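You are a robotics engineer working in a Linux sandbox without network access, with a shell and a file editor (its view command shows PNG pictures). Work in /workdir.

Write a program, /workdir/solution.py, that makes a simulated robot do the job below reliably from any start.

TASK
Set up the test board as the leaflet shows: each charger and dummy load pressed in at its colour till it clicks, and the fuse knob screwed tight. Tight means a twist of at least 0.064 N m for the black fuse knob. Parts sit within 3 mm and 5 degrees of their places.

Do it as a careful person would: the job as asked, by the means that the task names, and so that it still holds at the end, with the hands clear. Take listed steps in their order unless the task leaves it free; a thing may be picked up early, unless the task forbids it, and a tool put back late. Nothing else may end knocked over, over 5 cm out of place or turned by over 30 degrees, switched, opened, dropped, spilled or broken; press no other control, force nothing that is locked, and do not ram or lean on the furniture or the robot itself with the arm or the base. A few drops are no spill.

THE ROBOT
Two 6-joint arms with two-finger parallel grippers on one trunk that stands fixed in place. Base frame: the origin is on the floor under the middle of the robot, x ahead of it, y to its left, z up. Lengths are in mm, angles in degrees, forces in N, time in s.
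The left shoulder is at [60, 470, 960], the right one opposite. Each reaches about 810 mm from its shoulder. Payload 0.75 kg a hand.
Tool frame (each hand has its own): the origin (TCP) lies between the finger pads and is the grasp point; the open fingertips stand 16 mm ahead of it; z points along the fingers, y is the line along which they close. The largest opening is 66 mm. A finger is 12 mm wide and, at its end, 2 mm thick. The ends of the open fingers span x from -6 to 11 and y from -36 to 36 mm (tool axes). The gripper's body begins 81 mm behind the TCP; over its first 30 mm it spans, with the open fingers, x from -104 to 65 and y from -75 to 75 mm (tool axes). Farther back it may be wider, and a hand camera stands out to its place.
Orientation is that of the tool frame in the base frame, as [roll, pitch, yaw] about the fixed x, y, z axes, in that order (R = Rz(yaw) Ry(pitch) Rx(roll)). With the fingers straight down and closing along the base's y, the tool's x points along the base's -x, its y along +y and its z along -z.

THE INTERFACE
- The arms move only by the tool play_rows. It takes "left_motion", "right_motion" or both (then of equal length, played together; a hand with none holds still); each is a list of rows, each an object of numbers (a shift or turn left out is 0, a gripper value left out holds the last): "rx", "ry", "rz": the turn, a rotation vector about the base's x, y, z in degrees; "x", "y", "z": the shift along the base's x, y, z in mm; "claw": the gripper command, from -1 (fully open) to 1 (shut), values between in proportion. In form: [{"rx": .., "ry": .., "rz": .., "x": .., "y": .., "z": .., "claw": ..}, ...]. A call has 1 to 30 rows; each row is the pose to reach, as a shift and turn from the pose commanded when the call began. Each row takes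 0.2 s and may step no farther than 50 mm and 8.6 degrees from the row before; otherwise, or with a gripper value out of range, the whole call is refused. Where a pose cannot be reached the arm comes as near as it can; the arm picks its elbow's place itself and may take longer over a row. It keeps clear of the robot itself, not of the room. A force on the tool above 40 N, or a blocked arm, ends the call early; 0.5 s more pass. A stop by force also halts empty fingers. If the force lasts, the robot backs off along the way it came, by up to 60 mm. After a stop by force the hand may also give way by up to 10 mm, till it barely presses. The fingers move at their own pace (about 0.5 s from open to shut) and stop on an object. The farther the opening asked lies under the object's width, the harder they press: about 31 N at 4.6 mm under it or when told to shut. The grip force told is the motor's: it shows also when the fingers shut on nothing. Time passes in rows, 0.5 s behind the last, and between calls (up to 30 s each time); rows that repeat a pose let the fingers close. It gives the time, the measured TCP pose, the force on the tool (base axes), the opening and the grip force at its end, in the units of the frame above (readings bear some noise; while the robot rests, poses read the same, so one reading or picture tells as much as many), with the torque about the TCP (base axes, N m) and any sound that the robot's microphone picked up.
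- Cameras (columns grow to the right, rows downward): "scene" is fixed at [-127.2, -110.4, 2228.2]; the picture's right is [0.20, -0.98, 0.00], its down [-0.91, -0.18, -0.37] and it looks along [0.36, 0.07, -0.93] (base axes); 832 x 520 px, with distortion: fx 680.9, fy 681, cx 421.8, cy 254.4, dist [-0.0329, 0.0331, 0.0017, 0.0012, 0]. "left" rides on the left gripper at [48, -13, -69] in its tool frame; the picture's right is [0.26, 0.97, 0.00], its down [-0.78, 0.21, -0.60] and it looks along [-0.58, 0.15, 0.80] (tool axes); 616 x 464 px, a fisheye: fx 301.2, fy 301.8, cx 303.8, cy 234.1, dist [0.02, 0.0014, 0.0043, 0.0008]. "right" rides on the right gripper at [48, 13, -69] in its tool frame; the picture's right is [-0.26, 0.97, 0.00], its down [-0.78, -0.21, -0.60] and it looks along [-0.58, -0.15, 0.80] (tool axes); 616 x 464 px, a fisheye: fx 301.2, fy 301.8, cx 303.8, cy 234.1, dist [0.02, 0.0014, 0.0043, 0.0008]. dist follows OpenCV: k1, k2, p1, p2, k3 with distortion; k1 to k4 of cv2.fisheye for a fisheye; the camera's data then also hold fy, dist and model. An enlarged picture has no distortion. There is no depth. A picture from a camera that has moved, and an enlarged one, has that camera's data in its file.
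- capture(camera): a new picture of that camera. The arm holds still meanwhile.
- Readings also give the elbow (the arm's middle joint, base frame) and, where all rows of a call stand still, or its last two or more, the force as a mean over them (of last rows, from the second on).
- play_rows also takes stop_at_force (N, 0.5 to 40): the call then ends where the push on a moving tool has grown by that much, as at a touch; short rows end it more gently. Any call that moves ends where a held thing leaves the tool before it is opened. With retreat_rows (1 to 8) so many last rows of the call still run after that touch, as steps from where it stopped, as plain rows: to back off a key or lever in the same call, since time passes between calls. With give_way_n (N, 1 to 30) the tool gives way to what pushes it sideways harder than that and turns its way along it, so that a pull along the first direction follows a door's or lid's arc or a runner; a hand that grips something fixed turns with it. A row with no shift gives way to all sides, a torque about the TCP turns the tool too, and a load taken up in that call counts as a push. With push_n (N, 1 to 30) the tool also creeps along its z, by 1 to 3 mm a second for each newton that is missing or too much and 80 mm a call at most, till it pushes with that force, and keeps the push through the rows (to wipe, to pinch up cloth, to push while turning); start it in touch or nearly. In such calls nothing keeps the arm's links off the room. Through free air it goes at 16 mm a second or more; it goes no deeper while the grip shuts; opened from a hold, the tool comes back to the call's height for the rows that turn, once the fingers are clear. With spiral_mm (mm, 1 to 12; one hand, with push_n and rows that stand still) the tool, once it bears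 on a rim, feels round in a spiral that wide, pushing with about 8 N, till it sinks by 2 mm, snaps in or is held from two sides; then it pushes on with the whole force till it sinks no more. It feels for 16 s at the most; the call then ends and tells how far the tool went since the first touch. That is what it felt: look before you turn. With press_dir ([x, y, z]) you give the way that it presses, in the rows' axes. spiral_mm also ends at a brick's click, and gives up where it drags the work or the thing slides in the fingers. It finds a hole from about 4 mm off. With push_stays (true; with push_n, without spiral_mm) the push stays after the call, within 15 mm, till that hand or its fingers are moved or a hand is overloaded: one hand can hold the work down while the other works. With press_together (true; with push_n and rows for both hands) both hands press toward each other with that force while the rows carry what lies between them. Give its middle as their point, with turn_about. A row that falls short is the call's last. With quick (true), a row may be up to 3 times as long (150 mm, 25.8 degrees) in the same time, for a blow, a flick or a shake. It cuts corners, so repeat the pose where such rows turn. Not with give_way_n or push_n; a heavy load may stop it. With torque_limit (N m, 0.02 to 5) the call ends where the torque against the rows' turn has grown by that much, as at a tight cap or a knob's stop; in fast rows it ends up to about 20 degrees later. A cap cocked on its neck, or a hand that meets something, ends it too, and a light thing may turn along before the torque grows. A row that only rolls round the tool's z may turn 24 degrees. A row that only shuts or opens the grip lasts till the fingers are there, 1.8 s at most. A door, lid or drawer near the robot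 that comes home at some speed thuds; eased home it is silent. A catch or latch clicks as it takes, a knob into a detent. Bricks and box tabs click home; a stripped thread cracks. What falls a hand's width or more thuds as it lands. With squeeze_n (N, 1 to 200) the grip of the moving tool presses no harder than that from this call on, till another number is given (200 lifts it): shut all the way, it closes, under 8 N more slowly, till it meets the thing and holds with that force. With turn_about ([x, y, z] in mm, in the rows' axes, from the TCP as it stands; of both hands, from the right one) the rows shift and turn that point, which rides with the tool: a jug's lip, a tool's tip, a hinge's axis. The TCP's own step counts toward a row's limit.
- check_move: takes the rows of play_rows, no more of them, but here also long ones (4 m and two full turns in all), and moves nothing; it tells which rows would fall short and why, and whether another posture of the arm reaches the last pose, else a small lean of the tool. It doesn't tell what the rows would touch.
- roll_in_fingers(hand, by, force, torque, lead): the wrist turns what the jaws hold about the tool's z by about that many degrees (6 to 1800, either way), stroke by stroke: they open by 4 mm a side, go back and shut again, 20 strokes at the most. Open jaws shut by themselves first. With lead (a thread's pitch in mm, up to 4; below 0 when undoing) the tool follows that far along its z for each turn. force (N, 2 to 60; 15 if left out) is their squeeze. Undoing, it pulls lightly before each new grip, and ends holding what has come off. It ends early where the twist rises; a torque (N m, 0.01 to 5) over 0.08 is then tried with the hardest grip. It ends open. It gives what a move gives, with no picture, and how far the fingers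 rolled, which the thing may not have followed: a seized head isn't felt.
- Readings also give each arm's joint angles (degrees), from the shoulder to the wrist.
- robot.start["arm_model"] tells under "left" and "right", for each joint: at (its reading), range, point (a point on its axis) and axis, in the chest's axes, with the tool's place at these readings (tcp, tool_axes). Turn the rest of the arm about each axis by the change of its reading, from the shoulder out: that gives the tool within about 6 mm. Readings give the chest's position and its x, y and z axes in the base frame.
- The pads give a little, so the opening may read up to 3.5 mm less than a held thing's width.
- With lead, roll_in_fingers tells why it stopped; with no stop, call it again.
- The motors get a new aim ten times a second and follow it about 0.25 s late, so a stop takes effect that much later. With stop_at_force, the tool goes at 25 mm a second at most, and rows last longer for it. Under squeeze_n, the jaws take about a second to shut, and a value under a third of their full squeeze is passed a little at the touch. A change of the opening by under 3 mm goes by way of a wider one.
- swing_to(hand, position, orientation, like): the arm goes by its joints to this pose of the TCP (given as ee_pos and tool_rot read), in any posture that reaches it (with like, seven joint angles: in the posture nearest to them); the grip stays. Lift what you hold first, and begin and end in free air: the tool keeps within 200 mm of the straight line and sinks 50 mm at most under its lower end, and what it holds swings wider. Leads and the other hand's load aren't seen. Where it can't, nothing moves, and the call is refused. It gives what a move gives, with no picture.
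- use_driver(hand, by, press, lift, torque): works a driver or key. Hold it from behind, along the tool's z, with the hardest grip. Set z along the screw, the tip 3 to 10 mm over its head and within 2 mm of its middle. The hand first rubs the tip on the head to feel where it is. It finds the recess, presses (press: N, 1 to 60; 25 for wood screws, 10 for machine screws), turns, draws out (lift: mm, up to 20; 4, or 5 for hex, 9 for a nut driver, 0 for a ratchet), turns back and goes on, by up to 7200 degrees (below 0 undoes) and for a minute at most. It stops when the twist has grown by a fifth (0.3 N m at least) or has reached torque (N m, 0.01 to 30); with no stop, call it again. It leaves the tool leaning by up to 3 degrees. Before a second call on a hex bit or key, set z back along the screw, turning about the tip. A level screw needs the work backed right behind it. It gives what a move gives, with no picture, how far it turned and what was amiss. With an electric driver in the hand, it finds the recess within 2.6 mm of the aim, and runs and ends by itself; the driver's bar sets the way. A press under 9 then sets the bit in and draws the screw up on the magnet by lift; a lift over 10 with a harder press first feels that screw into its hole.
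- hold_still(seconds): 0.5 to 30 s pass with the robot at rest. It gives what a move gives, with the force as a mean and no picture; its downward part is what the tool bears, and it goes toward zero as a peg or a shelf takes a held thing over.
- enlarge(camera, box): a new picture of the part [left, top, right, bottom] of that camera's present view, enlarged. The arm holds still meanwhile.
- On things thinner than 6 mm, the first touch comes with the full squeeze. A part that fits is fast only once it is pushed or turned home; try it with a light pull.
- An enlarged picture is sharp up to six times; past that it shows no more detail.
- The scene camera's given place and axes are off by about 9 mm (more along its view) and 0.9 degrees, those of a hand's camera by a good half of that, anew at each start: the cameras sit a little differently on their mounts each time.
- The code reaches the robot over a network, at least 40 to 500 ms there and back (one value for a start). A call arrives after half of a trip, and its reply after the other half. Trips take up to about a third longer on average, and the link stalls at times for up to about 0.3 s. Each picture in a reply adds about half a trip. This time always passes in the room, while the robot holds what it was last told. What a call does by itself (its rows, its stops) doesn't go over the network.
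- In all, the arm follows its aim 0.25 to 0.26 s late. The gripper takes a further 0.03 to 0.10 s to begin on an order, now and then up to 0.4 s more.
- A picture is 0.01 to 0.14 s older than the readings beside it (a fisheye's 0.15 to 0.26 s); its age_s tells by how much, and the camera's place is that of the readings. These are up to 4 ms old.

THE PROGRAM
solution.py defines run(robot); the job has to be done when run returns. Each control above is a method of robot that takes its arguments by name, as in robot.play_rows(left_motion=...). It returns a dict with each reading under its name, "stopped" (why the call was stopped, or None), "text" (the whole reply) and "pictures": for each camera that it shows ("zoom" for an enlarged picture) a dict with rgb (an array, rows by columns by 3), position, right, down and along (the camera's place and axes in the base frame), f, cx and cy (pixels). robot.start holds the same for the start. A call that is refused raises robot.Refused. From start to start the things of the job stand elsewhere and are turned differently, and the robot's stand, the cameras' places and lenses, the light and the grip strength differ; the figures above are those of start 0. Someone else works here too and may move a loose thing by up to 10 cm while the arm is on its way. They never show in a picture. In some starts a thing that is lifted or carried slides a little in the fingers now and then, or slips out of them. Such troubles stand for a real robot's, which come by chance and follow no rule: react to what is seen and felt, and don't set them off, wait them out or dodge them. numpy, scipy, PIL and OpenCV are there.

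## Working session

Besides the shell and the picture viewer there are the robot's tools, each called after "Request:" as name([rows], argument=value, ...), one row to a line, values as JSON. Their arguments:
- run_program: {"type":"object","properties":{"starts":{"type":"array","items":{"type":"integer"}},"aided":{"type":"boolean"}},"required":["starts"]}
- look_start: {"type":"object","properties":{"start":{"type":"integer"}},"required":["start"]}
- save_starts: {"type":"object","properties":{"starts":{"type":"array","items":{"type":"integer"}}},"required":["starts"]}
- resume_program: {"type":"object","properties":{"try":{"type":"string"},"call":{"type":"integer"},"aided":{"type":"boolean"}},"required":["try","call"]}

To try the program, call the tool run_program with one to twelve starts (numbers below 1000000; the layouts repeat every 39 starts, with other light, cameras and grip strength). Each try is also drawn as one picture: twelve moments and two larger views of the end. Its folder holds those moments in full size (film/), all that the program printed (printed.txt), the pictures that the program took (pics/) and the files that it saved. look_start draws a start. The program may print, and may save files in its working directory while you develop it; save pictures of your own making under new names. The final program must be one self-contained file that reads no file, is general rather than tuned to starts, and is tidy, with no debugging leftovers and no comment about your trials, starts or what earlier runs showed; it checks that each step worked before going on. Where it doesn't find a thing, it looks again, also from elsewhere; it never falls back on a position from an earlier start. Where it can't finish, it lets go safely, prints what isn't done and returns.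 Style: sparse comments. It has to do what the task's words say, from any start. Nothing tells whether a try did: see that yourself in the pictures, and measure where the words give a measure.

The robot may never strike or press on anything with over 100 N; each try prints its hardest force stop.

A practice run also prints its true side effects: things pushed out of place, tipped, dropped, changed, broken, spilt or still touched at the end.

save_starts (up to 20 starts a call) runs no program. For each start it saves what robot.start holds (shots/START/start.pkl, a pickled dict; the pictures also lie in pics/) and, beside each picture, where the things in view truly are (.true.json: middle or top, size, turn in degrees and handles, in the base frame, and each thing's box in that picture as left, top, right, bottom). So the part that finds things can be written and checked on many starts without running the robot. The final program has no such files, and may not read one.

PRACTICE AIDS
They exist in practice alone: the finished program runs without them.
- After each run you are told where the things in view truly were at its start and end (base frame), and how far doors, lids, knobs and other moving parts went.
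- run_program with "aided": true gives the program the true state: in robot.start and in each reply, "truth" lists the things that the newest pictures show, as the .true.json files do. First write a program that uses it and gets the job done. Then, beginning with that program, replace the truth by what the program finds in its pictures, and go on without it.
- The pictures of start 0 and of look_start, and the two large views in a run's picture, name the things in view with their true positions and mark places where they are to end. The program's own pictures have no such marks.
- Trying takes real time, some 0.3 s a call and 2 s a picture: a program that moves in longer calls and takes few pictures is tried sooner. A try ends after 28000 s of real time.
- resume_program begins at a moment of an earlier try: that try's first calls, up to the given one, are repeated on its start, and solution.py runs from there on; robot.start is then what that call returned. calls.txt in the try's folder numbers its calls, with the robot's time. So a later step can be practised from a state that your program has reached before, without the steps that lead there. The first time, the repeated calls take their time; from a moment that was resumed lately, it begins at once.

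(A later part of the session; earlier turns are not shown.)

```bash
cd /workdir/dev; wc -l src/*; cat src/j_job.py
```

```text
    96 src/a_geom.py
   201 src/b_view.py
   307 src/c_arm.py
   129 src/d_board.py
   222 src/e_parts.py
   232 src/f_bench.py
   153 src/g_plan.py
   129 src/h_tow.py
   185 src/i_survey.py
   483 src/j_job.py
  2137 total

# ---------------------------------------------------------------- the job

PATIENCE = 12                   # failures allowed for each part
AIMS = (0, 0, 1.3, -1.3)        # how far aside to aim, try by try with one grasp
MOST_TOWS = 8
FUSE_LENGTH = 11.0              # of the knob's stem, up to its thread
THREAD = 4.0                    # how far the knob sinks as it is screwed in
FULL_TURN = 720                 # the degrees that this takes at least
TIGHT = 0.075                   # N m over the twist of the free-running knob; 0.064 is asked for
KNOB_SQUEEZE = 12               # so light that the fingers slip on the knob once it is well tight
PUSHES = {CHARGER: (13, 25), LOAD: (9, 21), KNOB: (4, 4)}       # N, at least and at most
FINGERTIP = np.array([5.0, 0, 16.5])


class Job(Surveyor):
    def __init__(self, robot):
        super().__init__(robot)
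        self.tows, self.placed_for, self.current = 0, None, None
        self.screwed, self.twists, self.tight = 0, [], False

    # The board

    def haul(self, arm, handle, route):
        """Draws the gripped board along a route, leading the soft joints by as much force as it proves to need."""
        bench = self.bench
        hold, extra, stride, clicks = inv(bench.board) @ arm.tool, -Z * 3, 10, arm.clicks
        for _ in range(len(route) // 2 + 8):
            here = apply(bench.board, handle)
            length = min(stride, norm(route[-1] - here))
            if length < 6:
                return
            ahead = route[norm(route - here).argmin():]
            way = unit(next((point for point in ahead[1:] if norm(point - here) > stride), route[-1]) - here)
            boards = towed(bench.board, handle, here + np.linspace(0, length, int(length / 5) + 2)[:, None] * way)
            path, commands = arm.joints(boards @ hold), []
            for q, board in zip(path, boards):
                strain = arm.strain(towing_force(board, handle, way) + extra, apply(board @ hold, PAD), q)
                commands.append(q + strain + arm.lead(q, np.clip(10 * unit(path[-1] - path[0]) + strain / 2, -1, 1)))
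            ramp = np.linspace(arm.command, commands[0], int(np.abs(commands[0] - arm.command).max() / 1.5) + 2)[1:]
            stopped, pad = arm.play(list(ramp) + commands[1:] + commands[-1:]), apply(arm.tool, PAD)
            miss = (apply(boards[-1] @ hold, PAD) - pad) * (1, 1, 0)
            bench.set_board(towed(bench.board, handle, here + way * length - miss))
            trace('haul', place_of(bench.board), miss, extra, arm.command - arm.q, arm.width)
            if stopped or not 31 < arm.width < 40:
                raise Trouble("the board does not follow")
            if arm.clicks < clicks:
                return
            give = arm.jacobian(arm.q, pad)[:2] @ np.array([arm.strain(axis, pad) for axis in (X, Y)]).T
            extra[:2] = np.clip(extra[:2] + 0.7 * np.linalg.solve(give + 0.5 * np.eye(2), miss[:2]), -10, 10)
            stride = 40 if miss @ way < 0.6 * length else 10

    def reseat(self, arm, back):
        """Presses the gripped charger down and back upright, since towing pries it up a little."""
        arm.relax()
        self.press(arm, apply(arm.tool, PAD), (18, 26), arm.clicks + self.unlatched(), 0.5 * back - Z)

    def place_board(self, parts):
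        """Tows the board by a mounted charger, if need be, to where the arms can do the work on these parts."""
        while self.tows < MOST_TOWS and any(part.colour in HANDLES for part in self.bench.mounted()):
            tow = Placing(self.bench, self.arms, parts).search(self.random)
            if tow is None:
                return
            arm, tool, width = tow.arm, self.bench.board @ tow.hold, 2 * CHARGER.half[0]
            trace('tow', tow.cost, tow.part.name, arm.side, len(tow.route), tow.route[0], tow.route[-1], tow.hold[2, 2])
            self.tows += 1
            try:
                self.travel(arm, arm.joints(shifted(tool, Z * 70)), width + GAPS[1] + 2)
                self.take(arm, tow.part, tool, width + GAPS[1] + 2, [width])
                try:
                    self.haul(arm, SOCKETS[tow.part.colour], tow.route)
                    self.reseat(arm, unit(tow.route[-2] - tow.route[-1]))
                finally:
                    arm.let_go(width + GAPS[1] + 2)
            except Trouble as trouble:
                print("Towing failed:", trouble)
                self.recover()
            trace('expected', place_of(self.bench.board))
            self.find_board()
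            trace('found', place_of(self.bench.board))

    # Taking and laying down

    def take(self, arm, part, tool, opening, widths):
        """Lowers the fingers from above a tool pose and closes them on the part, which should be of a width between these."""
        above = shifted(tool, Z * 32)
        arm.move(shifted(tool, Z * max(arm.tool[2, 3] - tool[2, 3] - 4, 44)), width=opening)
        arm.move(above, 10)
        arm.settle(above, within=(1.2, 3))
        arm.move(shifted(tool, Z * 2), 6)
        miss = arm.settle(tool, tries=5)
        if miss > 2.8:
            raise Trouble("the fingers did not get down around the " + part.name)
        arm.grip(0)
        trace('gripped', part.name, arm.side, miss, arm.width, widths, arm.q)
        if not min(widths) - 4.5 < arm.width < max(widths) + 2:
            arm.grip(opening)
            raise Trouble("the fingers did not close on the " + part.name)

    def fetch(self, part, plan):
        """Looks from above the grasp and takes the part; returns the plan used, or None if the part has been moved."""
        bench, arm, grasps = self.bench, plan.arm, self.bench.grasps[part.kind]
        back = plan.tool[:3, 2] * (-1, -1, 0)
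        shifts = np.array([Z * rise + back * away for rise in (50, 70, 95, 125) for away in (0, 35, 70, 110)])
        looks = np.array([shifted(plan.tool, shift) for shift in shifts])
        clear = (Relief(bench.heights(), (4,), 6).room(looks, hand_points(OPEN)) > 0) & (arm.slack(looks) > 0)
        merit = arm.sight(looks, apply(part.T, shell(part.kind.low - 6, part.kind.high + 6, 8))) + 2 * clear - norm(shifts) / 600
        misses = bench.misses.setdefault((part, arm), np.zeros(len(grasps.lean)))
        misses[plan.grasp] += 1
        self.travel(arm, arm.joints(looks[np.argmax(merit + self.random.normal(0, 0.06 * part.failures, len(looks)))]), OPEN)
        before = part.T
        bench.refine(arm.look(apply(part.T, corners(part.kind.low + part.kind.tip - 22, part.kind.high + 22))), part)
        trace('refined', part.name, part.sure, gap(before, part.T))
        if not part.sure:
            raise Trouble("the " + part.name + " is no longer where it was")
        misses[plan.grasp] -= 1
        planned, plan = plan, Planner(bench, [arm], part, plan.tool).best(arm, plan.onward, plan.stopover)
        if plan.merit == -np.inf or np.any(np.array(gap(plan.tool, planned.tool)) > (20, 30)):
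            return None
        misses[plan.grasp] += 1
        part.sure, part.leads = False, [part.T]
        self.take(arm, part, plan.tool, plan.opening, (grasps.width[plan.grasp], grasps.span[plan.grasp]))
        trace('plan', grasps.lean[plan.grasp], plan.merit, plan.stopover is not None)
        astray = inv(arm.tool) @ plan.tool
        astray = turned(pose((apply(astray, PAD) - PAD) * (1, 0, 1)), rotvec(astray[:3, :3]) * Y, PAD)
        arm.part, arm.held, arm.span, arm.tries = part, astray @ grasps.held[plan.grasp], round(arm.width + 1), 0
        part.held = True
        arm.lift()
        return plan

    def check_grip(self, arm):
        if arm.width < arm.span - 6:
            raise Trouble("the " + arm.part.name + " has slipped out")

    def look_at_held(self, arm, more):
        """Finds how the part sits between the fingers, in a picture that also shows some more points."""
        part = arm.part
        view = arm.look(np.vstack([apply(arm.tool @ arm.held, corners(part.kind.low + part.kind.tip - 6, part.kind.high + 6)), more]))
        self.check_grip(arm)
        fit = fit_held(view, part, arm.tool, arm.held)
        trace('held', part.name, fit.share, fit.count, (inv(arm.tool) @ fit.T - arm.held)[:3, 3], rotvec((inv(arm.tool) @ fit.T)[:3, :3] @ arm.held[:3, :3].T))
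        if fit.share > 0.45:
            arm.held = inv(arm.tool) @ fit.T
        for piece in (part.kind.body, part.kind.stem_box):
            view.hide(apply(arm.tool @ arm.held, piece), 5)
        return view

    def release(self, arm, opening):
        part, arm.part = arm.part, None
        part.T = arm.tool @ arm.held
        part.held, part.leads = False, [part.T]
        arm.let_go(opening)

    def lay_down(self, arm, stopover=None):
        part = arm.part
        planner = Planner(self.bench, [], part)
        choices = [[stopover]] * (stopover is not None) + [list(planner.stopovers(self.random, 80, 60, up)) for up in (False, True)]
        target = next(filter(None, (planner.target(arm, poses) for poses in choices)), None)
        if target is None:
            raise Trouble("there is no place to lay down the " + part.name)
        rest, opening = target
        tool = rest @ inv(arm.held)
        self.travel(arm, arm.joints(shifted(tool, Z * 45)))
        self.look_at_held(arm, rest[None, :3, 3])
        tool = (planner.target(arm, [rest]) or (tool @ arm.held,))[0] @ inv(arm.held)
        lowest = min(apply(tool @ arm.held, part.kind.hull)[:, 2].min(), apply(tool, hand_points(arm.span))[:, 2].min())
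        arm.move(shifted(tool, Z * (TABLE + 10 - lowest)), 10)
        arm.move(shifted(tool, Z * (TABLE + 0.5 - lowest)), 4)
        self.release(arm, opening)
        self.bench.misses = {key: misses for key, misses in self.bench.misses.items() if key[0] is not part}

    # Mounting

    def find_seat(self, view, part):
        """Where the part's seat is, as seen in a close view."""
        bench = self.bench
        base = next((other for other in bench.parts if other.kind is CHARGER and other.colour == part.colour), None)
        for other in bench.mounted():
            if other is not base:
                view.hide(apply(other.T, other.kind.body), 8)
        if part.kind is LOAD:
            guesses = base.T, align(view, base, [base.T], 8)[0][1]
            fit = max((fit_part(view, base, T, False, sigma=(4, 4, 0.8, 0.5, 0.5, 1)) for T in guesses), key=Fit.merit)
            board = fit.T @ inv(base.T) @ bench.board
        else:
            fit = max((fit_board(view, bench.board, rough, sigma=(4, 4, 0.8, 0.4, 0.4, 0.6)) for rough in (False, True)), key=Fit.merit)
            board = fit.T
        trace('seat', fit.share, fit.count, (board @ part.seat - bench.board @ part.seat)[:3, 3], rotvec(board[:3, :3] @ bench.board[:3, :3].T))
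        if fit.share < 0.55 or fit.count < 25 or gap(board @ part.seat, bench.board @ part.seat)[0] > 9:
            self.find_board()
            raise Trouble("the seat of the " + part.name + " was not where it should be")
        return board @ part.seat

    def unlatched(self):
        """How many mounted plugs have come loose: each one clicks as it takes and pops as it gives way."""
        return sum(part.kind is not KNOB for part in self.bench.mounted()) - sum(arm.clicks for arm in self.arms)

    def press(self, arm, point, forces, clicks, way=-Z):
        """Presses with the least of the forces, then harder till the arm has heard so many clicks in all; tells whether it has."""
        base, ramp = arm.command.copy(), list(np.arange(0, forces[0], 2.5)[1:])
        for force in range(forces[0], forces[1] + 1, 4):
            if arm.play([base + arm.strain(way * f, point) for f in ramp + [force] * 3]) or arm.clicks >= clicks:
                break
            ramp = []
        trace('pressed', force, arm.clicks >= clicks)
        return arm.clicks >= clicks

    def vantage(self, arm, entry, seat):
        """A tool pose over the entry from which the held part doesn't hide its seat."""
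        marks = apply(seat, rectangle((0, 0, 0), (18, 12), 0, 6)[:, :3])
        shifts = np.array(list(itertools.product((0, -30, 30), (0, -20, 20, -40, 40), (25, 45, 70)))) @ self.bench.board[:3, :3].T
        ways = np.array([[shifted(entry, shift * (share, share, 1)) for shift in shifts] for share in (1, 0.66, 0.33)])
        clear = (Relief(self.bench.heights(), (6,), 8).room(ways, arm.outline(arm.width)) > 0) & (arm.slack(ways) > 0)
        return ways[0, np.argmax(np.minimum(arm.sight(ways[0], marks, arm.width), 0.7) - norm(shifts) / 160 + 2 * clear.all(0))]

    def plug_in(self, arm, seat, entry):
        """Leads the held part's stem into its hole and presses the part home."""
        part, kind, clicks = arm.part, arm.part.kind, arm.clicks
        sweep = arm.jacobian(arm.q, seat[:3, 3])[:3, 1]
        glide, depth = sweep / sweep[2], kind.stem - THREAD * (kind is KNOB)
        aside = AIMS[arm.tries - 1] * np.cross(entry[:3, 1], Z) + self.random.normal(0, 0.1 * min(part.failures, 7), 3) * (1, 1, 0)
        hover = shifted(entry, glide * 4.5 + aside)

        def tip():
            return apply(inv(seat) @ arm.tool @ arm.held, kind.tip)

        def enter(level):
            """Passes a rim by a turn of the shoulder alone, so that no other joint's friction can spoil the aim."""
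            miss = arm.settle(shifted(hover, -Z * level), apply(arm.held, kind.tip), (0.5, 2.2), 1.3, 12, glide)
            trace('hover', miss, tip(), arm.q)
            if miss > 4:
                raise Trouble("the " + part.name + " could not be lined up")
            arm.go([arm.q + np.eye(6)[1] * (tip()[2] + level + 3) / -sweep[2] * share for share in (0.3, 0.6, 1)], learn=False)
            trace('in', tip())

        def sink(level):
            arm.go(arm.straight(shifted(arm.tool, -Z * (tip()[2] + level)), 3), learn=False)
            trace('down', level, tip())

        over, above = shifted(hover, Z * max(arm.tool[2, 3] - hover[2, 3], 17)), shifted(hover, Z * 14)
        arm.go(np.vstack([arm.straight(over, 14), arm.straight(above, 14, over), arm.straight(shifted(hover, Z), 5, above)]))
        enter(0)
        sink(min(depth, 8))
        if tip()[2] > -3 and (kind is not LOAD or norm(tip()[:2]) > 3):
            raise Trouble("the " + part.name + " did not find its hole")
        if kind is KNOB:
            enter(FUSE_LENGTH)
        if kind is not LOAD:
            sink(depth)
        clicked = self.press(arm, seat[:3, 3], PUSHES[kind], clicks + 1)
        trace('home', clicked, tip())
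        self.check_grip(arm)
        if not (tip()[2] < 2.5 - depth if kind is KNOB else clicked):
            raise Trouble("the " + part.name + " did not go home")

    def insert(self, arm):
        """Puts the held part into its seat, or lays it down if it can't get there as it is held."""
        part, kind, arm.tries = arm.part, arm.part.kind, arm.tries + 1
        planner, seat, looked = Planner(self.bench, [], part), self.bench.board @ part.seat, None
        for _ in range(3):
            target = planner.target(arm, [seat])
            if target is None:
                return self.lay_down(arm)
            seat, opening = target
            entry = shifted(seat, Z * kind.stem) @ inv(arm.held)
            if looked is not None and np.all(np.array(gap(entry, looked)) < (12, 9)):
                break
            self.travel(arm, arm.joints(self.vantage(arm, entry, seat)))
            seat, looked = self.find_seat(self.look_at_held(arm, apply(seat, corners((-45, -45, 0), (45, 45, 0)))), part), entry
        else:
            raise Trouble("the " + part.name + " keeps shifting between the fingers")

        self.plug_in(arm, seat, entry)
        part.done = part.sure = part.sunk = True
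        try:
            self.release(arm, opening)
        finally:
            part.T = self.bench.board @ part.seat

    def press_home(self, part):
        """Presses on the top of a mounted part that may have come loose."""
        top, relief = apply(part.T, Z * part.kind.height), Relief(self.bench.heights([part]), above=4)
        tools = np.array([pose(top - R @ FINGERTIP, R) for R in itertools.starmap(
            tool_axes, itertools.product(range(0, 360, 20), range(0, 50, 8), (0, 180)))])
        merits = np.array([rate(arm, tools, np.array(-8), relief)[0] + 6 * -tools[:, 2, 2] for arm in self.arms])
        if merits.max() == -np.inf:
            raise Trouble("the " + part.name + " is out of reach")
        arm, tool = self.arms[merits.max(1).argmax()], tools[merits.max(0).argmax()]
        tool = shifted(tool, Z * (top[2] - apply(tool, hand_points(0))[:, 2].min()))
        self.travel(arm, arm.joints(shifted(tool, Z * 40)), 0)
        arm.move(shifted(tool, Z * 8), 8)
        arm.settle(shifted(tool, Z * 6), FINGERTIP)
        arm.move(tool, 3, learn=False)
        self.press(arm, top, (13, 21), arm.clicks + self.unlatched())
        arm.move(shifted(tool, Z * 50), 10, learn=False)

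    def tighten(self, knob):
        """Screws the knob in by strokes of the wrist alone, till the fingers slip on it."""
        turns = np.arange(42, -43, -6)
        tools = self.bench.board @ screwing_tools(turns)
        options = []
        for arm in self.arms:
            runs = ndimage.label((arm.slack(tools) > 1.5) & (arm.slack(pose(Z * 50) @ tools) > 0))[0]
            options += [(min(np.sum(runs == k), 10), arm.slack(tools[runs == k]).mean(), arm, runs == k) for k in range(1, runs.max() + 1)]
        count, _, arm, chosen = max(options + [(0, 0, None, None)], key=lambda option: option[:2])
        if count < 4:
            self.placed_for = None
            raise Trouble("the knob is out of reach")
        tool, stroke = tools[chosen][0], np.ptp(turns[chosen])
        self.travel(arm, arm.joints(shifted(tools[chosen][chosen.sum() // 2], Z * 55)), OPEN)
        view = arm.look(apply(knob.T, corners((-40, -40, 0), (40, 40, 18))))
        for other in self.bench.mounted():
            if other is not knob:
                view.hide(apply(other.T, other.kind.body), 8)
        fit = max((fit_part(view, knob, shifted(knob.T, Z * rise), False, sigma=(2, 2, 2, 1, 1, 1)) for rise in (0, THREAD)), key=Fit.merit)
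        trace('knob', fit.share, fit.count, (fit.T - knob.T)[:3, 3], stroke, arm.side)
        if fit.share < 0.4 or norm((fit.T - knob.T)[:2, 3]) > 5:
            self.find_board()
            raise Trouble("the knob was not seen in its holder")
        tool = shifted(tool, (fit.T - knob.T)[:3, 3] * (1, 1, 0))
        arm.move(shifted(tool, Z * 50), width=38)
        arm.move(shifted(tool, Z * 24), 8)
        arm.settle(shifted(tool, Z * 22), Z * 10, (1, 3))
        arm.move(shifted(tool, Z), 6)
        base, roll = None, np.eye(6)[5]
        try:
            for _ in range(max(FULL_TURN - self.screwed, 0) // stroke + 14):
                if base is None or gap(arm.tool, tool)[0] > 4:
                    arm.grip(38)
                    if arm.settle(tool, Z * 10, (0.7, 1.5), 1.2) > 3:
                        raise Trouble("the fingers did not get down around the knob")
                    base = arm.q + arm.lead(arm.q)
                turn = stroke if self.screwed + stroke < FULL_TURN else min(stroke, 30)
                start = base + roll * (stroke - turn) / 2
                steps = [(arm.command, 36), (start, 36), (start, 36), (start, 0), (start, 0)] + [(start + roll * turn, 0)] * 2
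                if arm.play(*zip(*steps), squeeze_n=KNOB_SQUEEZE + 4 * (self.screwed > 1.4 * FULL_TURN)) or arm.width < 21:
                    break
                self.screwed += turn
                self.twists.append((self.screwed, -arm.torque @ arm.tool[:3, 2]))
                trace('stroke', self.screwed, arm.width, self.twists[-1][1], (arm.command - arm.q)[5], arm.tool[:3, 3] - tool[:3, 3])
                free, late = ([twist for turned_by, twist in self.twists if (turned_by > FULL_TURN) == after] for after in (False, True))
                self.tight = len(late) >= 4 and np.mean(late[-4:]) > np.median(free) + TIGHT
                if self.tight:
                    break
        finally:
            arm.grip(38, squeeze_n=200)
        arm.lift()
        if not self.tight:
            raise Trouble("the knob did not get tight")

    # The order of the work

    def check_mounted(self):
        """Looks whether the topmost plug of each colour is still in its seat; any that isn't is to be mounted again."""
        view = self.find_board()
        for colour in COLOURS:
            for part in [part for part in self.bench.mounted()[::-1] if part.colour == colour]:
                if self.seated(part, view):
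                    break
                print("The", part.name, "has left its seat.")
                part.done, part.sure, part.astray, part.leads = False, False, True, []
                self.arms[0].clicks += min(self.unlatched(), 0)

    def secure(self):
        """Presses the plugs home again, beginning with those nearest to the hand that was last at work."""
        hand = max(self.arms, key=lambda arm: norm(arm.q - PARKED)).tool[:3, 3]
        self.check_mounted()
        tops = {part.colour: part for part in self.bench.mounted() if part.kind is not KNOB}
        for part in sorted(tops.values(), key=lambda part: norm(part.T[:3, 3] - hand)):
            if self.unlatched() > 0:
                self.press_home(part)
        self.arms[0].clicks += self.unlatched()

    def recover(self):
        """Brings the hands up into free air after something went wrong."""
        for arm in self.arms:
            part = arm.part
            if part is not None:
                arm.grip(0)
                part.T = arm.tool @ arm.held
                if arm.width < arm.span - 6:
                    arm.part, part.held, part.sure, part.astray, part.leads = None, False, False, True, []
                    part.T[2, 3] = TABLE
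            if arm.tool[2, 3] < 900:
                start = arm.tool
                for rise in (12, 30, 55):
                    arm.follow(arm.straight(shifted(start, Z * rise), 8), learn=False)

    def advance(self, parts):
        """Takes the next step with one of the parts."""
        bench = self.bench
        for arm in self.arms:
            if arm.part is not None:
                self.current = arm.part
                return self.insert(arm) if arm.tries < len(AIMS) else self.lay_down(arm)
        waiting = [part for part in bench.parts if not part.done and part.failures < PATIENCE]
        for self.current in sorted(waiting, key=lambda part: 0 if part.T is None else -part.T[1, 3]):
            self.find(self.current)
            if self.current.done:
                return
        self.current = max(parts, key=lambda part: -part.failures)
        stage = parts[0].kind, [part for part in bench.parts[:5] if part.done and part.colour in HANDLES]
        if self.placed_for != stage:
            self.placed_for = stage
            self.place_board(waiting)
        planners = [Planner(bench, self.arms, part) for part in parts]
        plans = [planner.direct() for planner in planners]
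        if max(plan.merit for plan in plans) < 3:
            plans = [max(plan, planner.indirect(self.random), key=lambda p: p.merit - 16 * (p.stopover is not None))
                     for plan, planner in zip(plans, planners)]
        plan, self.current = max(zip(plans, parts), key=lambda pair: pair[0].merit - 3 * pair[1].failures + HANDLES.get(pair[1].colour, 0) * (pair[1].kind is CHARGER))
        if plan.merit == -np.inf:
            self.placed_for, bench.clutter, bench.ground = None, max(bench.clutter - 35, 35), None
            bench.grasps[self.current.kind] = Grasps(self.current.kind, self.random)
            raise Trouble("there is no way to mount the " + self.current.name)
        plan = self.fetch(self.current, plan)
        if plan is None:
            self.current.failures += 0.3
        elif plan.stopover is None:
            self.insert(plan.arm)
        else:
            self.current.failures += 0.5
            self.lay_down(plan.arm, plan.stopover)

    def pending(self):
        """The parts of the leaflet's earliest step that isn't finished."""
        parts = self.bench.parts
        ready = [part for part in parts if not part.done and part.failures < PATIENCE and
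                 (part.kind is not LOAD or parts[COLOURS.index(part.colour)].done)]
        return [part for part in ready if part.kind is ready[0].kind]

    def work(self):
        knob, prepared, checked, setbacks = self.bench.parts[-1], False, [], 0
        for _ in range(150):
            self.current = None
            try:
                if not prepared:
                    self.prepare()
                    prepared = True
                elif self.unlatched() > 0 and not any(arm.part for arm in self.arms):
                    self.secure()
                elif self.pending():
                    self.advance(self.pending())
                elif knob.done and not self.tight and knob.failures < PATIENCE:
                    self.current = knob
                    if self.placed_for is None:
                        self.place_board([])
                    self.tighten(knob)
                elif checked != self.bench.mounted():
                    checked = self.bench.mounted()
                    self.check_mounted()
                else:
                    return
            except Trouble as trouble:
                print("Trying again:", trouble)
                if self.current is not None:
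                    self.current.failures += 1
                elif (setbacks := setbacks + 1) > PATIENCE:
                    return
                self.recover()

    def finish(self):
        """Lays down what is still held, takes the hands away and tells how the job stands."""
        for arm in sorted(self.arms, key=lambda arm: arm.part is None):
            for _ in range(3):
                try:
                    if arm.part is not None:
                        self.lay_down(arm)
                    if norm(arm.q - PARKED) > 8:
                        self.park(arm)
                except Trouble:
                    self.recover()
        undone = ["the " + part.name + " is not mounted" for part in self.bench.parts if not part.done]
        undone += ["the knob is not tight"] * (not self.tight)
        print("Not done: " + ", ".join(undone) if undone else "The board is set up.")


def run(robot):
    job = Job(robot)
    try:
        job.work()
    finally:
        job.finish()
```

```bash
cd /workdir; for s in 263 268 242 260 270 271 272 273; do echo == $s; grep "SQUEEZE\|SOUND\|stroke" runs/048_start$s/trace.txt | grep -v snap | awk '/SQUEEZE/{printf "\n%s %s: ", $2,$3; next} /SOUND/{printf " [%s] ", $0; next} /TRUTH/{printf "(%s) ", $9; next} {printf "%s:%s", $3,$5}'; echo; done
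```

```text
== 263
84:0.15(-101.00) 168:0.17(176.00) 252:0.15(93.00) 336:0.09(10.00) 420:0.10(-74.00) 504:0.04(-158.00) 588:0.18(119.00) 672:0.06(35.00) 702:0.04(6.00) 732:0.09(-24.00) 762:0.10(-53.00) 792:0.24(-76.00) 822:0.23(-76.00) 852:0.19(-76.00) 
SQUEEZE 16: 751:0.38(-76.00) 781:0.36(-76.00) 811:0.29(-76.00) 841:0.29(-76.00) 
SQUEEZE 20: 751:0.27(-76.00) 781:0.31(-76.00) 811:0.31(-76.00) 841:0.32(-76.00) 
SQUEEZE 25: 751:0.39(-76.00) 781:0.35(-76.00) 811:0.42(-76.00) 841:0.38(-76.00) 
SQUEEZE 190: 751:0.47(-76.00) 781:0.47(-76.00) 811:0.54(-76.00) 841:0.43(-76.00) 
== 268
84:0.14(-173.00) 168:0.15(104.00) 252:0.21(21.00) 336:0.18(-62.00) 420:0.09(-146.00) 504:0.16(131.00) 588:0.18(47.00) 672:0.11(-36.00) 702:0.19(-65.00) 732:0.20(-85.00) 762:0.24(-88.00) 792:0.17(-88.00) 822:0.21(-88.00) 852:0.15(-88.00) 882:0.23(-88.00) 912:0.11(-88.00) 942:0.07(-88.00) 972:0.19(-88.00) 1002:0.16(-88.00) 1032:0.15(-88.00) 1062:0.19(-88.00) 1092:0.31(-88.00) 1122:0.41(-88.00) 
SQUEEZE 16: 751:0.19(-88.00) 781:0.23(-88.00) 811:0.21(-88.00) 841:0.30(-88.00) 
SQUEEZE 20: 751:0.27(-88.00) 781:0.26(-88.00) 811:0.20(-88.00) 841:0.31(-88.00) 
SQUEEZE 25: 751:0.26(-88.00) 781:0.30(-88.00) 811:0.27(-88.00) 841:0.29(-88.00) 
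SQUEEZE 190: 751:0.30(-88.00) 781:0.32(-88.00) 811:0.31(-88.00) 841:0.38(-88.00) 
== 242
84:0.10(148.00) 168:0.14(65.00) 252:0.21(-19.00) 336:0.08(-102.00) 420:0.10(175.00) 504:0.09(92.00) 588:0.15(9.00) 672:0.13(-73.00) 702:0.14(-103.00) 732:0.19(-129.00) 762:0.30(-129.00) 792:0.23(-129.00) 822:0.25(-129.00) 
SQUEEZE 16: 751:0.21(-129.00) 781:0.31(-129.00) 811:0.35(-129.00) 841:0.29(-129.00) 
SQUEEZE 20: 751:0.41(-129.00) 781:0.34(-129.00) 811:0.39(-129.00) 841:0.38(-129.00) 
SQUEEZE 25: 751:0.45(-129.00) 781:0.47(-129.00) 811:0.43(-129.00) 841:0.42(-129.00) 
SQUEEZE 190: 751:0.53(-129.00) 781:0.55(-129.00) 811:0.51(-129.00) 841:0.53(-129.00) 
== 260
48:0.08(123.00) 96:0.09(77.00) 144:0.14(30.00) 192:0.14(-18.00) 240:0.10(-66.00) 288:0.13(-114.00) 336:0.04(-163.00) 384:0.16(150.00) 432:0.14(102.00) 480:0.10(54.00) 528:0.12(6.00) 576:0.16(-41.00) 624:0.09(-89.00) 672:0.13(-137.00) 702:0.16(-168.00) 732:0.13(160.00) 762:0.14(129.00) 792:0.19(98.00) 822:0.29(78.00) 852:0.29(78.00) 
SQUEEZE 16: 751:0.35(78.00) 781:0.26(78.00) 811:0.34(78.00) 841:0.30(78.00) 
SQUEEZE 20: 751:0.33(78.00) 781:0.33(78.00) 811:0.32(78.00) 841:0.35(78.00) 
SQUEEZE 25: 751:0.36(78.00) 781:0.37(78.00) 811:0.38(78.00) 841:0.45(78.00) 
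SQUEEZE 190: 751:0.46(78.00) 781:0.45(78.00) 811:0.47(78.00) 841:0.44(78.00) 
== 270
84:0.16(30.00) 168:0.16(-54.00) 252:0.14(-138.00) 336:0.12(139.00) 420:0.12(55.00) 504:0.16(-28.00) 588:0.14(-111.00) 672:0.15(165.00) 702:0.16(136.00) 732:0.20(114.00) 762:0.20(114.00) 792:0.26(114.00) 822:0.26(114.00) 
SQUEEZE 16: 751:0.33(114.00) 781:0.34(114.00) 811:0.28(114.00) 841:0.28(114.00) 
SQUEEZE 20: 751:0.49(114.00) 781:0.39(114.00) 811:0.35(114.00) 841:0.33(114.00) 
SQUEEZE 25: 751:0.43(114.00) 781:0.46(114.00) 811:0.44(114.00) 841:0.37(113.00) 
SQUEEZE 190: 751:0.49(113.00) 781:0.51(114.00) 811:0.50(113.00) 841:0.64(114.00) 
== 271
84:0.15(-95.00) 168:0.12(-178.00) 252:0.05(98.00) 336:0.15(15.00) 420:0.08(-68.00) 504:0.09(-152.00) 588:0.16(125.00) 672:0.12(42.00) 702:0.17(13.00) 732:0.19(-11.00) 762:0.27(-11.00) 792:0.18(-11.00) 822:0.23(-11.00) 
SQUEEZE 16: 751:0.26(-11.00) 781:0.28(-11.00) 811:0.26(-11.00) 841:0.30(-11.00) 
SQUEEZE 20: 751:0.28(-11.00) 781:0.25(-11.00) 811:0.22(-11.00) 841:0.20(-11.00) 
SQUEEZE 25: 751:0.30(-11.00) 781:0.42(-11.00) 811:0.37(-11.00) 841:0.31(-11.00) 
SQUEEZE 190: 751:0.41(-11.00) 781:0.51(-11.00) 811:0.41(-11.00) 841:0.41(-11.00) 
== 272
 [659 SOUND ['heard: pop']]  [772 SOUND ['heard: thud']] 84:0.13(74.00) 168:0.21(-9.00) 252:0.18(-93.00) 336:0.17(-176.00) 420:0.14(101.00) 504:0.17(18.00) 588:0.13(-66.00) 672:0.20(-149.00) 702:0.20(-179.00) 732:0.23(157.00) 762:0.20(157.00) 792:0.23(157.00) 822:0.20(157.00) 852:0.22(157.00) 882:0.21(157.00) 912:0.23(157.00) 942:0.28(157.00) 972:0.22(157.00) 1002:0.24(157.00) 1032:0.25(157.00) 
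SQUEEZE 16: 751:0.23(157.00) 781:0.28(157.00) 811:0.40(157.00) 841:0.34(157.00) 
SQUEEZE 20: 751:0.32(157.00) 781:0.42(157.00) 811:0.29(157.00) 841:0.41(157.00) 
SQUEEZE 25: 751:0.35(157.00) 781:0.40(157.00) 811:0.41(157.00) 841:0.44(157.00) 
SQUEEZE 190: 751:0.42(157.00) 781:0.51(157.00) 811:0.44(157.00) 841:0.47(157.00) 
== 273
84:0.07(-133.00) 168:0.13(144.00) 252:0.08(60.00) 336:0.14(-24.00) 420:0.11(-108.00) 504:0.12(169.00) 588:0.09(85.00) 672:0.11(2.00) 702:0.15(-28.00) 732:0.23(-49.00) 762:0.25(-49.00) 792:0.22(-49.00) 822:0.34(-49.00) 
SQUEEZE 16: 751:0.36(-49.00) 781:0.25(-49.00) 811:0.27(-49.00) 841:0.32(-49.00) 
SQUEEZE 20: 751:0.41(-49.00) 781:0.32(-49.00) 811:0.32(-49.00) 841:0.31(-49.00) 
SQUEEZE 25: 751:0.35(-49.00) 781:0.33(-49.00) 811:0.46(-49.00) 841:0.46(-49.00) 
SQUEEZE 190: 751:0.51(-49.00) 781:0.45(-49.00) 811:0.48(-49.00) 841:0.47(-49.00) 
```

```bash
cd /workdir/dev; cat src/c_arm.py; cat x_truth.py
```

```text
# ---------------------------------------------------------------- arms

UPPER, FORE, HAND = np.array([60.0, 0, 300]), 300.0, 199.7
JOINT_LOW = np.array([-170, -95, 24, -160, 14, -168.0])
JOINT_HIGH = np.array([170, 69, 151, 160, 118, 168.0])
FRICTION = np.array([0.22, 0.65, 0.42, 0.13, 0.1, 0.28])     # lag of a moving joint, degrees
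SAG = np.array([0, -1.0, -0.55, 0, 0, 0])
STIFFNESS = np.array([80, 200, 200, 60, 80, 17.0])          # N m per radian
PACE = np.array([0.21, 0.21, 0.21, 0.15, 0.15, 0.13])        # rows per degree
PARKED = np.array([0.0, -40, 122, 0, 98, 0])
OPEN = 66.0
ZOOM_FIELD = np.array([255.0, 195])                         # how far from a picture's centre zooms reach
PAD = np.array([4.0, 0, 11])                                # middle of the pads' touch, in the tool's frame


def shoulder(side):
    return np.array([60.0, 470 * SIDES[side], 959.9])


def spin(axis, angle):
    """Rotation matrices about y (axis 1) or z (axis 2) for any array of angles."""
    angle = np.radians(angle)
    i, j = (2, 0) if axis == 1 else (0, 1)
    R = np.zeros(np.shape(angle) + (3, 3))
    R[..., axis, axis] = 1
    R[..., i, i] = R[..., j, j] = np.cos(angle)
    R[..., j, i], R[..., i, j] = np.sin(angle), -np.sin(angle)
    return R


def chain(side, q):
    """Elbow, wrist and tool pose for joint angles (last axis)."""
    q = np.moveaxis(np.asarray(q, float), -1, 0)
    waist = spin(2, q[0])
    elbow = shoulder(side) + waist @ spin(1, q[1]) @ UPPER
    fore = waist @ spin(1, q[1] + q[2])
    wrist = elbow + FORE * fore[..., 2]
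    T = np.zeros(q.shape[1:] + (4, 4))
    T[..., :3, :3] = fore @ spin(2, q[3]) @ spin(1, q[4]) @ spin(2, q[5])
    T[..., :3, 3], T[..., 3, 3] = wrist + HAND * T[..., :3, 2], 1
    return elbow, wrist, T


def forward(side, q):
    return chain(side, q)[2]


def inverse(side, T):
    """Joint angles (elbow up, wrist bent forward) for tool poses; a stretched elbow where out of reach."""
    w = T[..., :3, 3] - HAND * T[..., :3, 2] - shoulder(side)
    a, d, lean = norm(UPPER), norm(w), np.degrees(np.arctan2(UPPER[0], UPPER[2]))
    bend = np.arccos(np.clip((d ** 2 - a ** 2 - FORE ** 2) / (2 * a * FORE), -1, 1))
    upper = np.arctan2(norm(w[..., :2]), w[..., 2]) - np.arctan2(FORE * np.sin(bend), a + FORE * np.cos(bend))
    q = [heading(w), np.degrees(upper) - lean, np.degrees(bend) + lean]
    M = np.swapaxes(spin(2, q[0]) @ spin(1, q[1] + q[2]), -1, -2) @ T[..., :3, :3]
    q += [heading(M[..., :, 2]), np.degrees(np.arccos(np.clip(M[..., 2, 2], -1, 1))),
          np.degrees(np.arctan2(M[..., 2, 1], -M[..., 2, 0]))]
    return np.stack(q, -1)


def tool_axes(yaw, tilt=0.0, roll=0.0):
    """Fingers down, leaning by tilt toward the heading yaw, then rolled about their own axis."""
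    return spin(2, yaw) @ spin(1, 180 - np.asarray(tilt, float)) @ spin(2, roll)


# Sections of a finger (z, then the extent in x and in y) and boxes around the rest of the hand, in the tool's frame.
FINGER = np.array([(16.5, -1, 11, 0, 2.5), (-33, -18, 18, 3, 20), (-48, -26, 30, 5, 27), (-81, -25, 26, 6, 29)])
HAND_BOXES = [((-26, -79, -104), (26, 79, -77)), ((36, -28, -94), (70, 28, -62)), ((-109, -26, -151), (-30, 26, -104)),
              ((-40, -45, -170), (45, 45, -104)), ((-38, -38, -240), (38, 38, -170))]


def shell(low, high, step):
    """Points on the surface of a box."""
    points = np.array(list(itertools.product(*(np.linspace(a, b, int(np.ceil((b - a) / step)) + 1) for a, b in zip(low, high)))))
    return points[np.any(np.isclose(points, low) | np.isclose(points, high), 1)]


def finger_points():
    points = []
    for z in np.r_[16.5:-20:-4, -26:-82:-7.5]:
        x0, x1, y0, y1 = (np.interp(-z, -FINGER[:, 0], column) for column in FINGER.T[1:])
        points.append(np.insert(shell((x0, y0), (x1, y1), 6 if z > -20 else 13), 2, z, 1))
    return np.vstack(points)


FINGER_POINTS = finger_points()
BODY_POINTS = np.vstack([shell(low, high, 18 if high[2] > -80 else 28) for low, high in HAND_BOXES])


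def hand_points(width):
    finger = FINGER_POINTS + Y * width / 2
    return np.vstack([finger, finger * (1, -1, 1), BODY_POINTS])


class Arm:
    """One arm, with what has been learned about its base, joint offsets, camera mount and friction."""

    def __init__(self, robot, side):
        self.robot, self.side = robot, side
        self.offset, self.mount, self.stand = np.zeros(6), np.eye(4), np.eye(4)
        self.sag, self.friction = SAG.copy(), FRICTION.copy()
        self.white, self.clicks, self.adrift = None, 0, True
        self.part, self.held, self.span, self.tries = None, None, 0.0, 0
        self.read(robot.start)
        self.command = self.q.copy()
        self.lens = robot.start["pictures"][side]
        self.camera_place = inv(forward(side, self.q)) @ View(self.lens).T

    def read(self, reply):
        R = Rotation.from_euler("xyz", reply[self.side + "_tool_rot"], degrees=True).as_matrix()
        self.q = inverse(self.side, pose(reply[self.side + "_ee_pos"], R))
        self.posture = reply[self.side + "_joint angles"]
        self.force = np.array(reply[self.side + "_ft_force"])
        self.torque = np.array(reply[self.side + "_ft_torque"])
        self.width = reply[self.side + "_gripper_width"]

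    def call(self, control, **arguments):
        try:
            reply = control(**arguments)
        except self.robot.Refused as refusal:
            raise Trouble("the robot refused: " + str(refusal)) from refusal
        if self.side + "_ee_pos" in reply:
            self.read(reply)
        heard = " ".join(row for row in reply["text"].splitlines() if row.startswith("heard"))
        self.clicks += heard.count("snap") - heard.count("pop")
        return reply

    def tool_at(self, q):
        return self.stand @ forward(self.side, q + self.offset)

    @property
    def tool(self):
        return self.tool_at(self.q)

    @property
    def camera(self):
        return self.camera_place @ self.mount

    def joints(self, T):
        return inverse(self.side, inv(self.stand) @ T) - self.offset

    def jacobian(self, q, point):
        """Millimetres of a point that rides on the tool, and degrees of turn, per degree of each joint."""
        moves = self.tool_at(q + 1e-3 * np.eye(6)) @ inv(self.tool_at(q))
        return np.array([np.r_[apply(M, point) - point, rotvec(M[:3, :3])] for M in moves]).T / 1e-3

    def slack(self, T):
        """Roughly in degrees, how far tool poses keep from the limits of joints and reach, from the trunk and from the shelf."""
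        q = self.joints(T)
        reach = norm(T[..., :3, 3] - HAND * T[..., :3, 2] - shoulder(self.side))
        elbow = SIDES[self.side] * norm(UPPER) * np.sin(np.radians(q[..., 1] + 11.3)) * np.sin(np.radians(q[..., 0]))
        limits = [np.minimum(q - JOINT_LOW, JOINT_HIGH - q).min(-1), (603 - reach) / 2, (T[..., 0, 3] - 240) / 2, (95 - elbow) / 3]
        return np.min(limits, 0)

    def play(self, commands, width=None, **options):
        """Plays joint commands as rows, with one opening for all or one for each; returns why the robot stopped, if it did."""
        path, last = [], self.command
        for q, opening in zip(commands, np.broadcast_to(width, len(commands))):
            probes = forward(self.side, np.linspace(last, q, 5))
            rows = 4 * (np.array([gap(*probes[k:k + 2]) for k in range(4)]) / (46, 8)).max()
            rows = abs(q[5] - last[5]) / 22 if np.array_equal(q[:5], last[:5]) else max(rows, np.abs(q - last).max() / 9)
            path += [(step, opening) for step in np.linspace(last, q, int(rows) + 2)[1:]]
            last = q
        for k in range(0, len(path), 30):
            start, rows = forward(self.side, self.command), []
            for q, opening in path[k:k + 30]:
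                T = forward(self.side, q)
                values = np.r_[T[:3, 3] - start[:3, 3], rotvec(T[:3, :3] @ start[:3, :3].T)]
                rows.append(dict(zip(("x", "y", "z", "rx", "ry", "rz"), values.round(4).tolist())))
                if opening is not None:
                    rows[-1]["claw"] = float(np.clip(1 - 2 * opening / OPEN, -1, 1))
            reply = self.call(self.robot.play_rows, **{self.side + "_motion": rows}, **options)
            stopped = reply["stopped"] or next((name for name in reply if "out of reach" in name), None)
            if stopped:
                trace('SHORT', [row for row in reply["text"].splitlines() if "out of reach" in row])
                self.command, self.adrift = self.q + self.lead(self.q), True
                return stopped
            self.command = q
        return None

    def anchor(self):
        """Makes the robot's commanded pose a known one, which it isn't at the start or after a stop."""
        command = self.q + self.lead(self.q)
        T = forward(self.side, command)
        angles = Rotation.from_matrix(T[:3, :3]).as_euler("xyz", degrees=True)
        self.call(self.robot.swing_to, hand=self.side, position=T[:3, 3].tolist(), orientation=angles.tolist(), like=list(self.posture))
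        self.command, self.adrift = command, False

    def lead(self, q, way=0):
        """How far the command must be ahead of joints that move that way; the shoulder's grows with its load."""
        out = norm((chain(self.side, q)[1] - shoulder(self.side))[:2]) / 400 - 1
        return self.sag + way * self.friction + np.array([0, 0.68, 0, 0, 0, 0]) * out * (0.55 * way - 1)

    def follow(self, path, learn=True, width=None, **options):
        """Moves along joint positions, leading each joint by its sag and friction."""
        commands, start, last, way = [], self.q, self.q, np.zeros(6)
        for q in path:
            way = np.where(np.abs(q - last) > 0.02, np.sign(q - last), way)
            commands.append(q + self.lead(q, way))
            last = q
        stopped = self.play(commands + commands[-1:], width, **options)
        if learn and not self.adrift:
            error = np.clip(self.command - self.q - self.lead(self.q, way), -1, 1) * np.abs(way)
            self.sag = np.clip(self.sag + (0.45 if np.abs(self.q - start).max() > 4 else 0.25) * error, SAG - 1.1, SAG + 1.1)
            self.friction = np.clip(self.friction + 0.07 * error * way, 0.5 * FRICTION, 1.7 * FRICTION)
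        return stopped

    def straight(self, T, step=20.0, start=None):
        """Joint positions along the straight line to a pose."""
        start = self.tool if start is None else start
        distance, angle = gap(start, T)
        turn = rotvec(T[:3, :3] @ start[:3, :3].T)
        parts = np.linspace(0, 1, int(max(distance / step, angle / (0.3 * step))) + 2)[1:]
        return self.joints(np.array([pose(start[:3, 3] + t * (T[:3, 3] - start[:3, 3]), rot(t * turn) @ start[:3, :3])
                                     for t in parts]))

    def move(self, T, step=20.0, **options):
        path = self.straight(T, step)
        if np.abs(np.diff(np.vstack([self.q, path]), axis=0)).max() > 40 or path[:, 2].min() < 13:
            raise Trouble("the arm cannot follow that line")
        self.go(path, **options)

    def lift(self, **options):
        """Raises the hand straight up, slowly at first."""
        self.go(self.joints(np.array([shifted(self.tool, Z * rise) for rise in (4, 9, 15, 22, 30, 42, 55)])), **options)

    def go(self, path, **options):
        stopped = self.follow(path, **options)
        if stopped:
            raise Trouble("the arm was stopped: " + stopped)

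    def settle(self, T, point=PAD, within=(1.0, 1.5), angle=1.5, tries=8, glide=Z):
        """Corrects in small steps, each with few joints, till the tool's point is where the pose puts it.

        within gives the tolerances across the direction glide and in height."""
        weights = np.diag(1 / np.r_[within[0], within, [angle] * 3])
        weights[:2, 2] = -glide[:2] / glide[2] / within[0]
        for attempt in range(tries + 1):
            now = self.tool
            miss = weights @ np.r_[apply(T, point) - apply(now, point), rotvec(T[:3, :3] @ now[:3, :3].T)]
            worst = max(norm(miss[:2]), abs(miss[2]), norm(miss[3:]))
            if worst < 1 + 0.06 * attempt or attempt == tries:
                return worst
            J = weights @ self.jacobian(self.q, apply(now, point))
            options = []
            for used in itertools.product((0, 1), repeat=6):
                step = np.linalg.lstsq(J * used, miss, rcond=None)[0]
                options.append((norm(miss - J @ step) ** 2 + 0.1 ** 2 * ((J * used) ** 2).sum(), step))
            self.go([self.q + min(options[1:], key=lambda option: option[0])[1]])

    def strain(self, force, point, q=None):
        """How far the joints' commands must lead for a point of the tool to push with that force."""
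        slopes = self.jacobian(self.q if q is None else q, point)[:3]
        return np.degrees(np.degrees(slopes).T @ force / 1000 / STIFFNESS)

    def grip(self, width, **options):
        self.play([self.command] * 2, width, **options)

    def relax(self):
        """Takes the strain out of the joints, but for a light push down."""
        easy = self.q + self.lead(self.q) + self.strain(-Z * 3, apply(self.tool, PAD))
        self.play(list(np.linspace(self.command, easy, int(np.abs(easy - self.command).max() / 1.5) + 2)[1:]) + [easy] * 2)

    def let_go(self, opening):
        self.relax()
        self.grip(opening)
        self.lift()

    def outline(self, width):
        """Points on the hand and on what it holds, in the tool's frame."""
        points = hand_points(width)
        return points if self.part is None else np.vstack([points, apply(self.held, self.part.kind.shell)])

    def mask_hand(self, view, tool, width, grow):
        for sign in (-1, 1):
            finger = (FINGER_POINTS + Y * width / 2) * (1, sign, 1)
            for piece in (finger[finger[:, 2] > -34], finger[finger[:, 2] < -33]):
                view.hide(apply(tool, piece), grow)

    def sight(self, tools, points, width=OPEN):
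        """The share of the points that the camera would see from each of the tool poses."""
        view = View(self.lens, self.camera)
        self.mask_hand(view, np.eye(4), width, 3)
        if self.part is not None:
            view.hide(apply(self.held, self.part.kind.hull))
        pixels = view.project((points - tools[:, None, :3, 3]) @ tools[:, :3, :3])
        return (view.free(pixels) & np.all(np.abs(pixels - view.centre) < ZOOM_FIELD, -1)).mean(1)

    def look(self, points):
        """An enlarged picture around the points."""
        whole = View(self.lens, self.tool @ self.camera)
        pixels = np.clip(whole.project(points), whole.centre - ZOOM_FIELD, whole.centre + ZOOM_FIELD)
        half = np.clip(np.ptp(pixels, axis=0).max() / 2, 50, ZOOM_FIELD)
        slack = ZOOM_FIELD - half
        middle = np.clip((pixels.min(0) + pixels.max(0)) / 2, whole.centre - slack, whole.centre + slack)
        box = [int(v) for v in np.r_[middle - half, middle + half]]
        view = View(self.call(self.robot.enlarge, camera=self.side, box=box)["pictures"]["zoom"], white=self.white)
        view.arm, view.q, view.width, view.told = self, self.q, self.width, inv(forward(self.side, self.q)) @ view.T
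        self.place(view)
        return view

    def place(self, view):
        """Gives a view its camera's place as it is known now, and hides the fingers in it."""
        tool = self.tool_at(view.q)
        view.T, view.hidden = tool @ view.told @ self.mount, np.zeros_like(view.hidden)
        self.mask_hand(view, tool, view.width, 4)

def _snap(arm,label,name):
    r=arm.robot.capture(camera=arm.side); t=r.get('truth',[]); t=t.get('things',t) if isinstance(t,dict) else t
    name=name.replace(' load',' dummy load').replace(' knob',' fuse knob')
    for x in t:
        if isinstance(x,dict) and x.get('name')==name: _trace('TRUTH',label,name.replace(' ','_'),x.get('centre'),'yaw',x.get('yaw'),'tilt',x.get('tilt'),x.get('foot_top_z'),{k:v for k,v in x.items() if k not in('name','centre','yaw','tilt','foot_top_z','size','box')}); return
    _trace('TRUTH',label,name,'none',str(t)[:200])
_plug=Job.plug_in
def _pl(self,arm,seat,entry):
    _plug(self,arm,seat,entry); _snap(arm,'click',arm.part.name)
    if arm.part.kind is not KNOB and norm(arm.force)<26:
        self.press(arm,seat[:3,3],(8,8),0); _trace('firm',apply(inv(seat)@arm.tool@arm.held,arm.part.kind.tip),rotvec((inv(seat)@arm.tool@arm.held)[:3,:3]),arm.force); _snap(arm,'firm',arm.part.name)
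Job.plug_in=_pl
_rel=Job.release
def _rl(self,arm,opening):
    part=arm.part; _rel(self,arm,opening)
    if part.done: _snap(arm,'free',part.name)
Job.release=_rl
_trace=trace
def trace(*a):
    import sys
    _trace(*a)
    if a[0]=='stroke': _snap(sys._getframe(1).f_locals['arm'],'stroke','black knob')
_tight=Job.tighten
def _ti(self,knob):
    global KNOB_SQUEEZE,TIGHT
    _tight(self,knob); TIGHT=-1
    for KNOB_SQUEEZE in (16,20,25,190):
        _trace('SQUEEZE',KNOB_SQUEEZE); self.screwed=FULL_TURN+1; self.twists=[t for t in self.twists if t[0]<=FULL_TURN]
        try: _tight(self,knob)
        except Trouble as e: _trace('test trouble',e); self.recover()
    self.tight=True
Job.tighten=_ti
```

```bash
cd /workdir; cat runs/048_start268/printed.txt | head -30; grep -n "Trouble\|Trying\|gripped\|refined\|plan\|tow " runs/048_start268/trace.txt | cut -c1-200 | head -70
```

```text
Trying again: the fingers did not get down around the red charger
Trying again: the fingers did not get down around the red charger
Trying again: the fingers did not get down around the red charger
Trying again: the fingers did not get down around the red charger
Trying again: the fingers did not get down around the red charger
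Trying again: the fingers did not get down around the red charger
Trying again: the fingers did not get down around the red charger
Trying again: the fingers did not get down around the red charger
Trying again: the knob did not get tight
The board is set up.
2:109 refined green charger True (0.86 0.44)
3:117 gripped green charger left 0.69 34.90 (36 36) [-19.8 55.06 63.98 -33.55 77.03 -55.63]
4:117 plan 55 8.09 False
21:144 tow 9.94 green charger left 6 [407.03 -27.15 795. ] [347.23 18.12 795. ] -0.98
22:161 gripped green charger left 0.74 34.60 [np.float64(36.0)] [ -51.54 53.64 47.67 -10.3 68.76 -132.76]
30:189 refined white charger True (1.25 1.16)
31:196 gripped white charger left 0.87 23.00 (24 24) [ 0.87 32.61 99.31 -41.48 57.14 119.66]
32:196 plan 34 9.14 False
49:228 refined yellow charger True (1.77 0.77)
50:236 gripped yellow charger left 0.39 22.90 (24 24) [ -8.65 39.35 78.8 -14.6 60.07 91.81]
51:236 plan 12 11.03 False
67:271 refined blue charger True (0.53 0.25)
68:278 gripped blue charger left 0.93 35.20 (36 36) [ -19.34 67.66 37.48 -25.77 45.04 -135.78]
69:278 plan 55 5.56 False
85:311 refined red charger True (0.43 1.02)
86:318 gripped red charger left 0.69 35.20 (36 36) [-36.89 55.9 56.95 19.7 60. 101.59]
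87:318 plan 70 19.97 True
90:344 refined red charger True (1.07 1.53)
93:377 refined red charger True (2.43 1.42)
96:412 refined red charger True (1.43 1.34)
99:446 refined red charger True (2.02 1.50)
102:476 refined red charger True (1.45 1.80)
103:484 gripped red charger left 0.74 34.80 (36 36) [ -49.63 24. 117.3 -1.34 37.3 -138.48]
104:484 plan 90 20.68 True
107:507 refined red charger True (1.73 2.08)
110:541 refined red charger True (2.40 0.68)
113:579 refined red charger True (1.60 1.54)
116:617 refined red charger True (1.66 1.87)
119:648 refined red charger True (1.35 0.23)
120:656 gripped red charger left 0.57 35.10 (36 36) [-41.79 19.85 129.2 -43.14 22.85 89.25]
121:656 plan 110 22.05 True
124:685 refined red charger True (0.81 1.90)
125:693 gripped red charger right 0.88 35.00 (36 36) [ 41.57 29.91 117.93 69.84 33.36 58.67]
126:693 plan 55 8.07 False
143:724 refined green load True (2.65 1.46)
144:733 gripped green load right 0.86 21.00 (22 22) [ 21.07 34.91 88.86 5.47 43.12 -10.85]
145:733 plan 12 11.03 False
160:762 refined yellow load True (1.32 1.34)
161:771 gripped yellow load right 0.88 20.90 (22 22) [ 12.97 37.02 84.81 7.98 45.37 -20.76]
162:771 plan 12 10.99 False
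177:798 refined white load True (1.76 1.29)
178:806 gripped white load right 1.05 20.80 (22 22) [ 21.43 39.81 82.3 9.21 33.52 -13.66]
179:806 plan 24 9.66 False
194:833 refined blue load True (2.51 1.32)
195:840 gripped blue load right 0.44 20.90 (22 22) [ 19.7 25.11 106.85 5.8 35.21 -12.64]
196:840 plan 12 9.50 False
211:872 refined red load True (1.60 1.58)
212:880 gripped red load right 0.65 20.60 (22 22) [ 3.57 24.02 127.97 131.52 23.47 -150.45]
213:880 plan 48 7.76 False
229:907 refined black knob True (2.15 0.79)
230:915 gripped black knob right 0.80 24.40 (26 26) [ 13.24 52.75 56.83 12.75 61.18 -50.56]
231:915 plan 12 11.04 False
```

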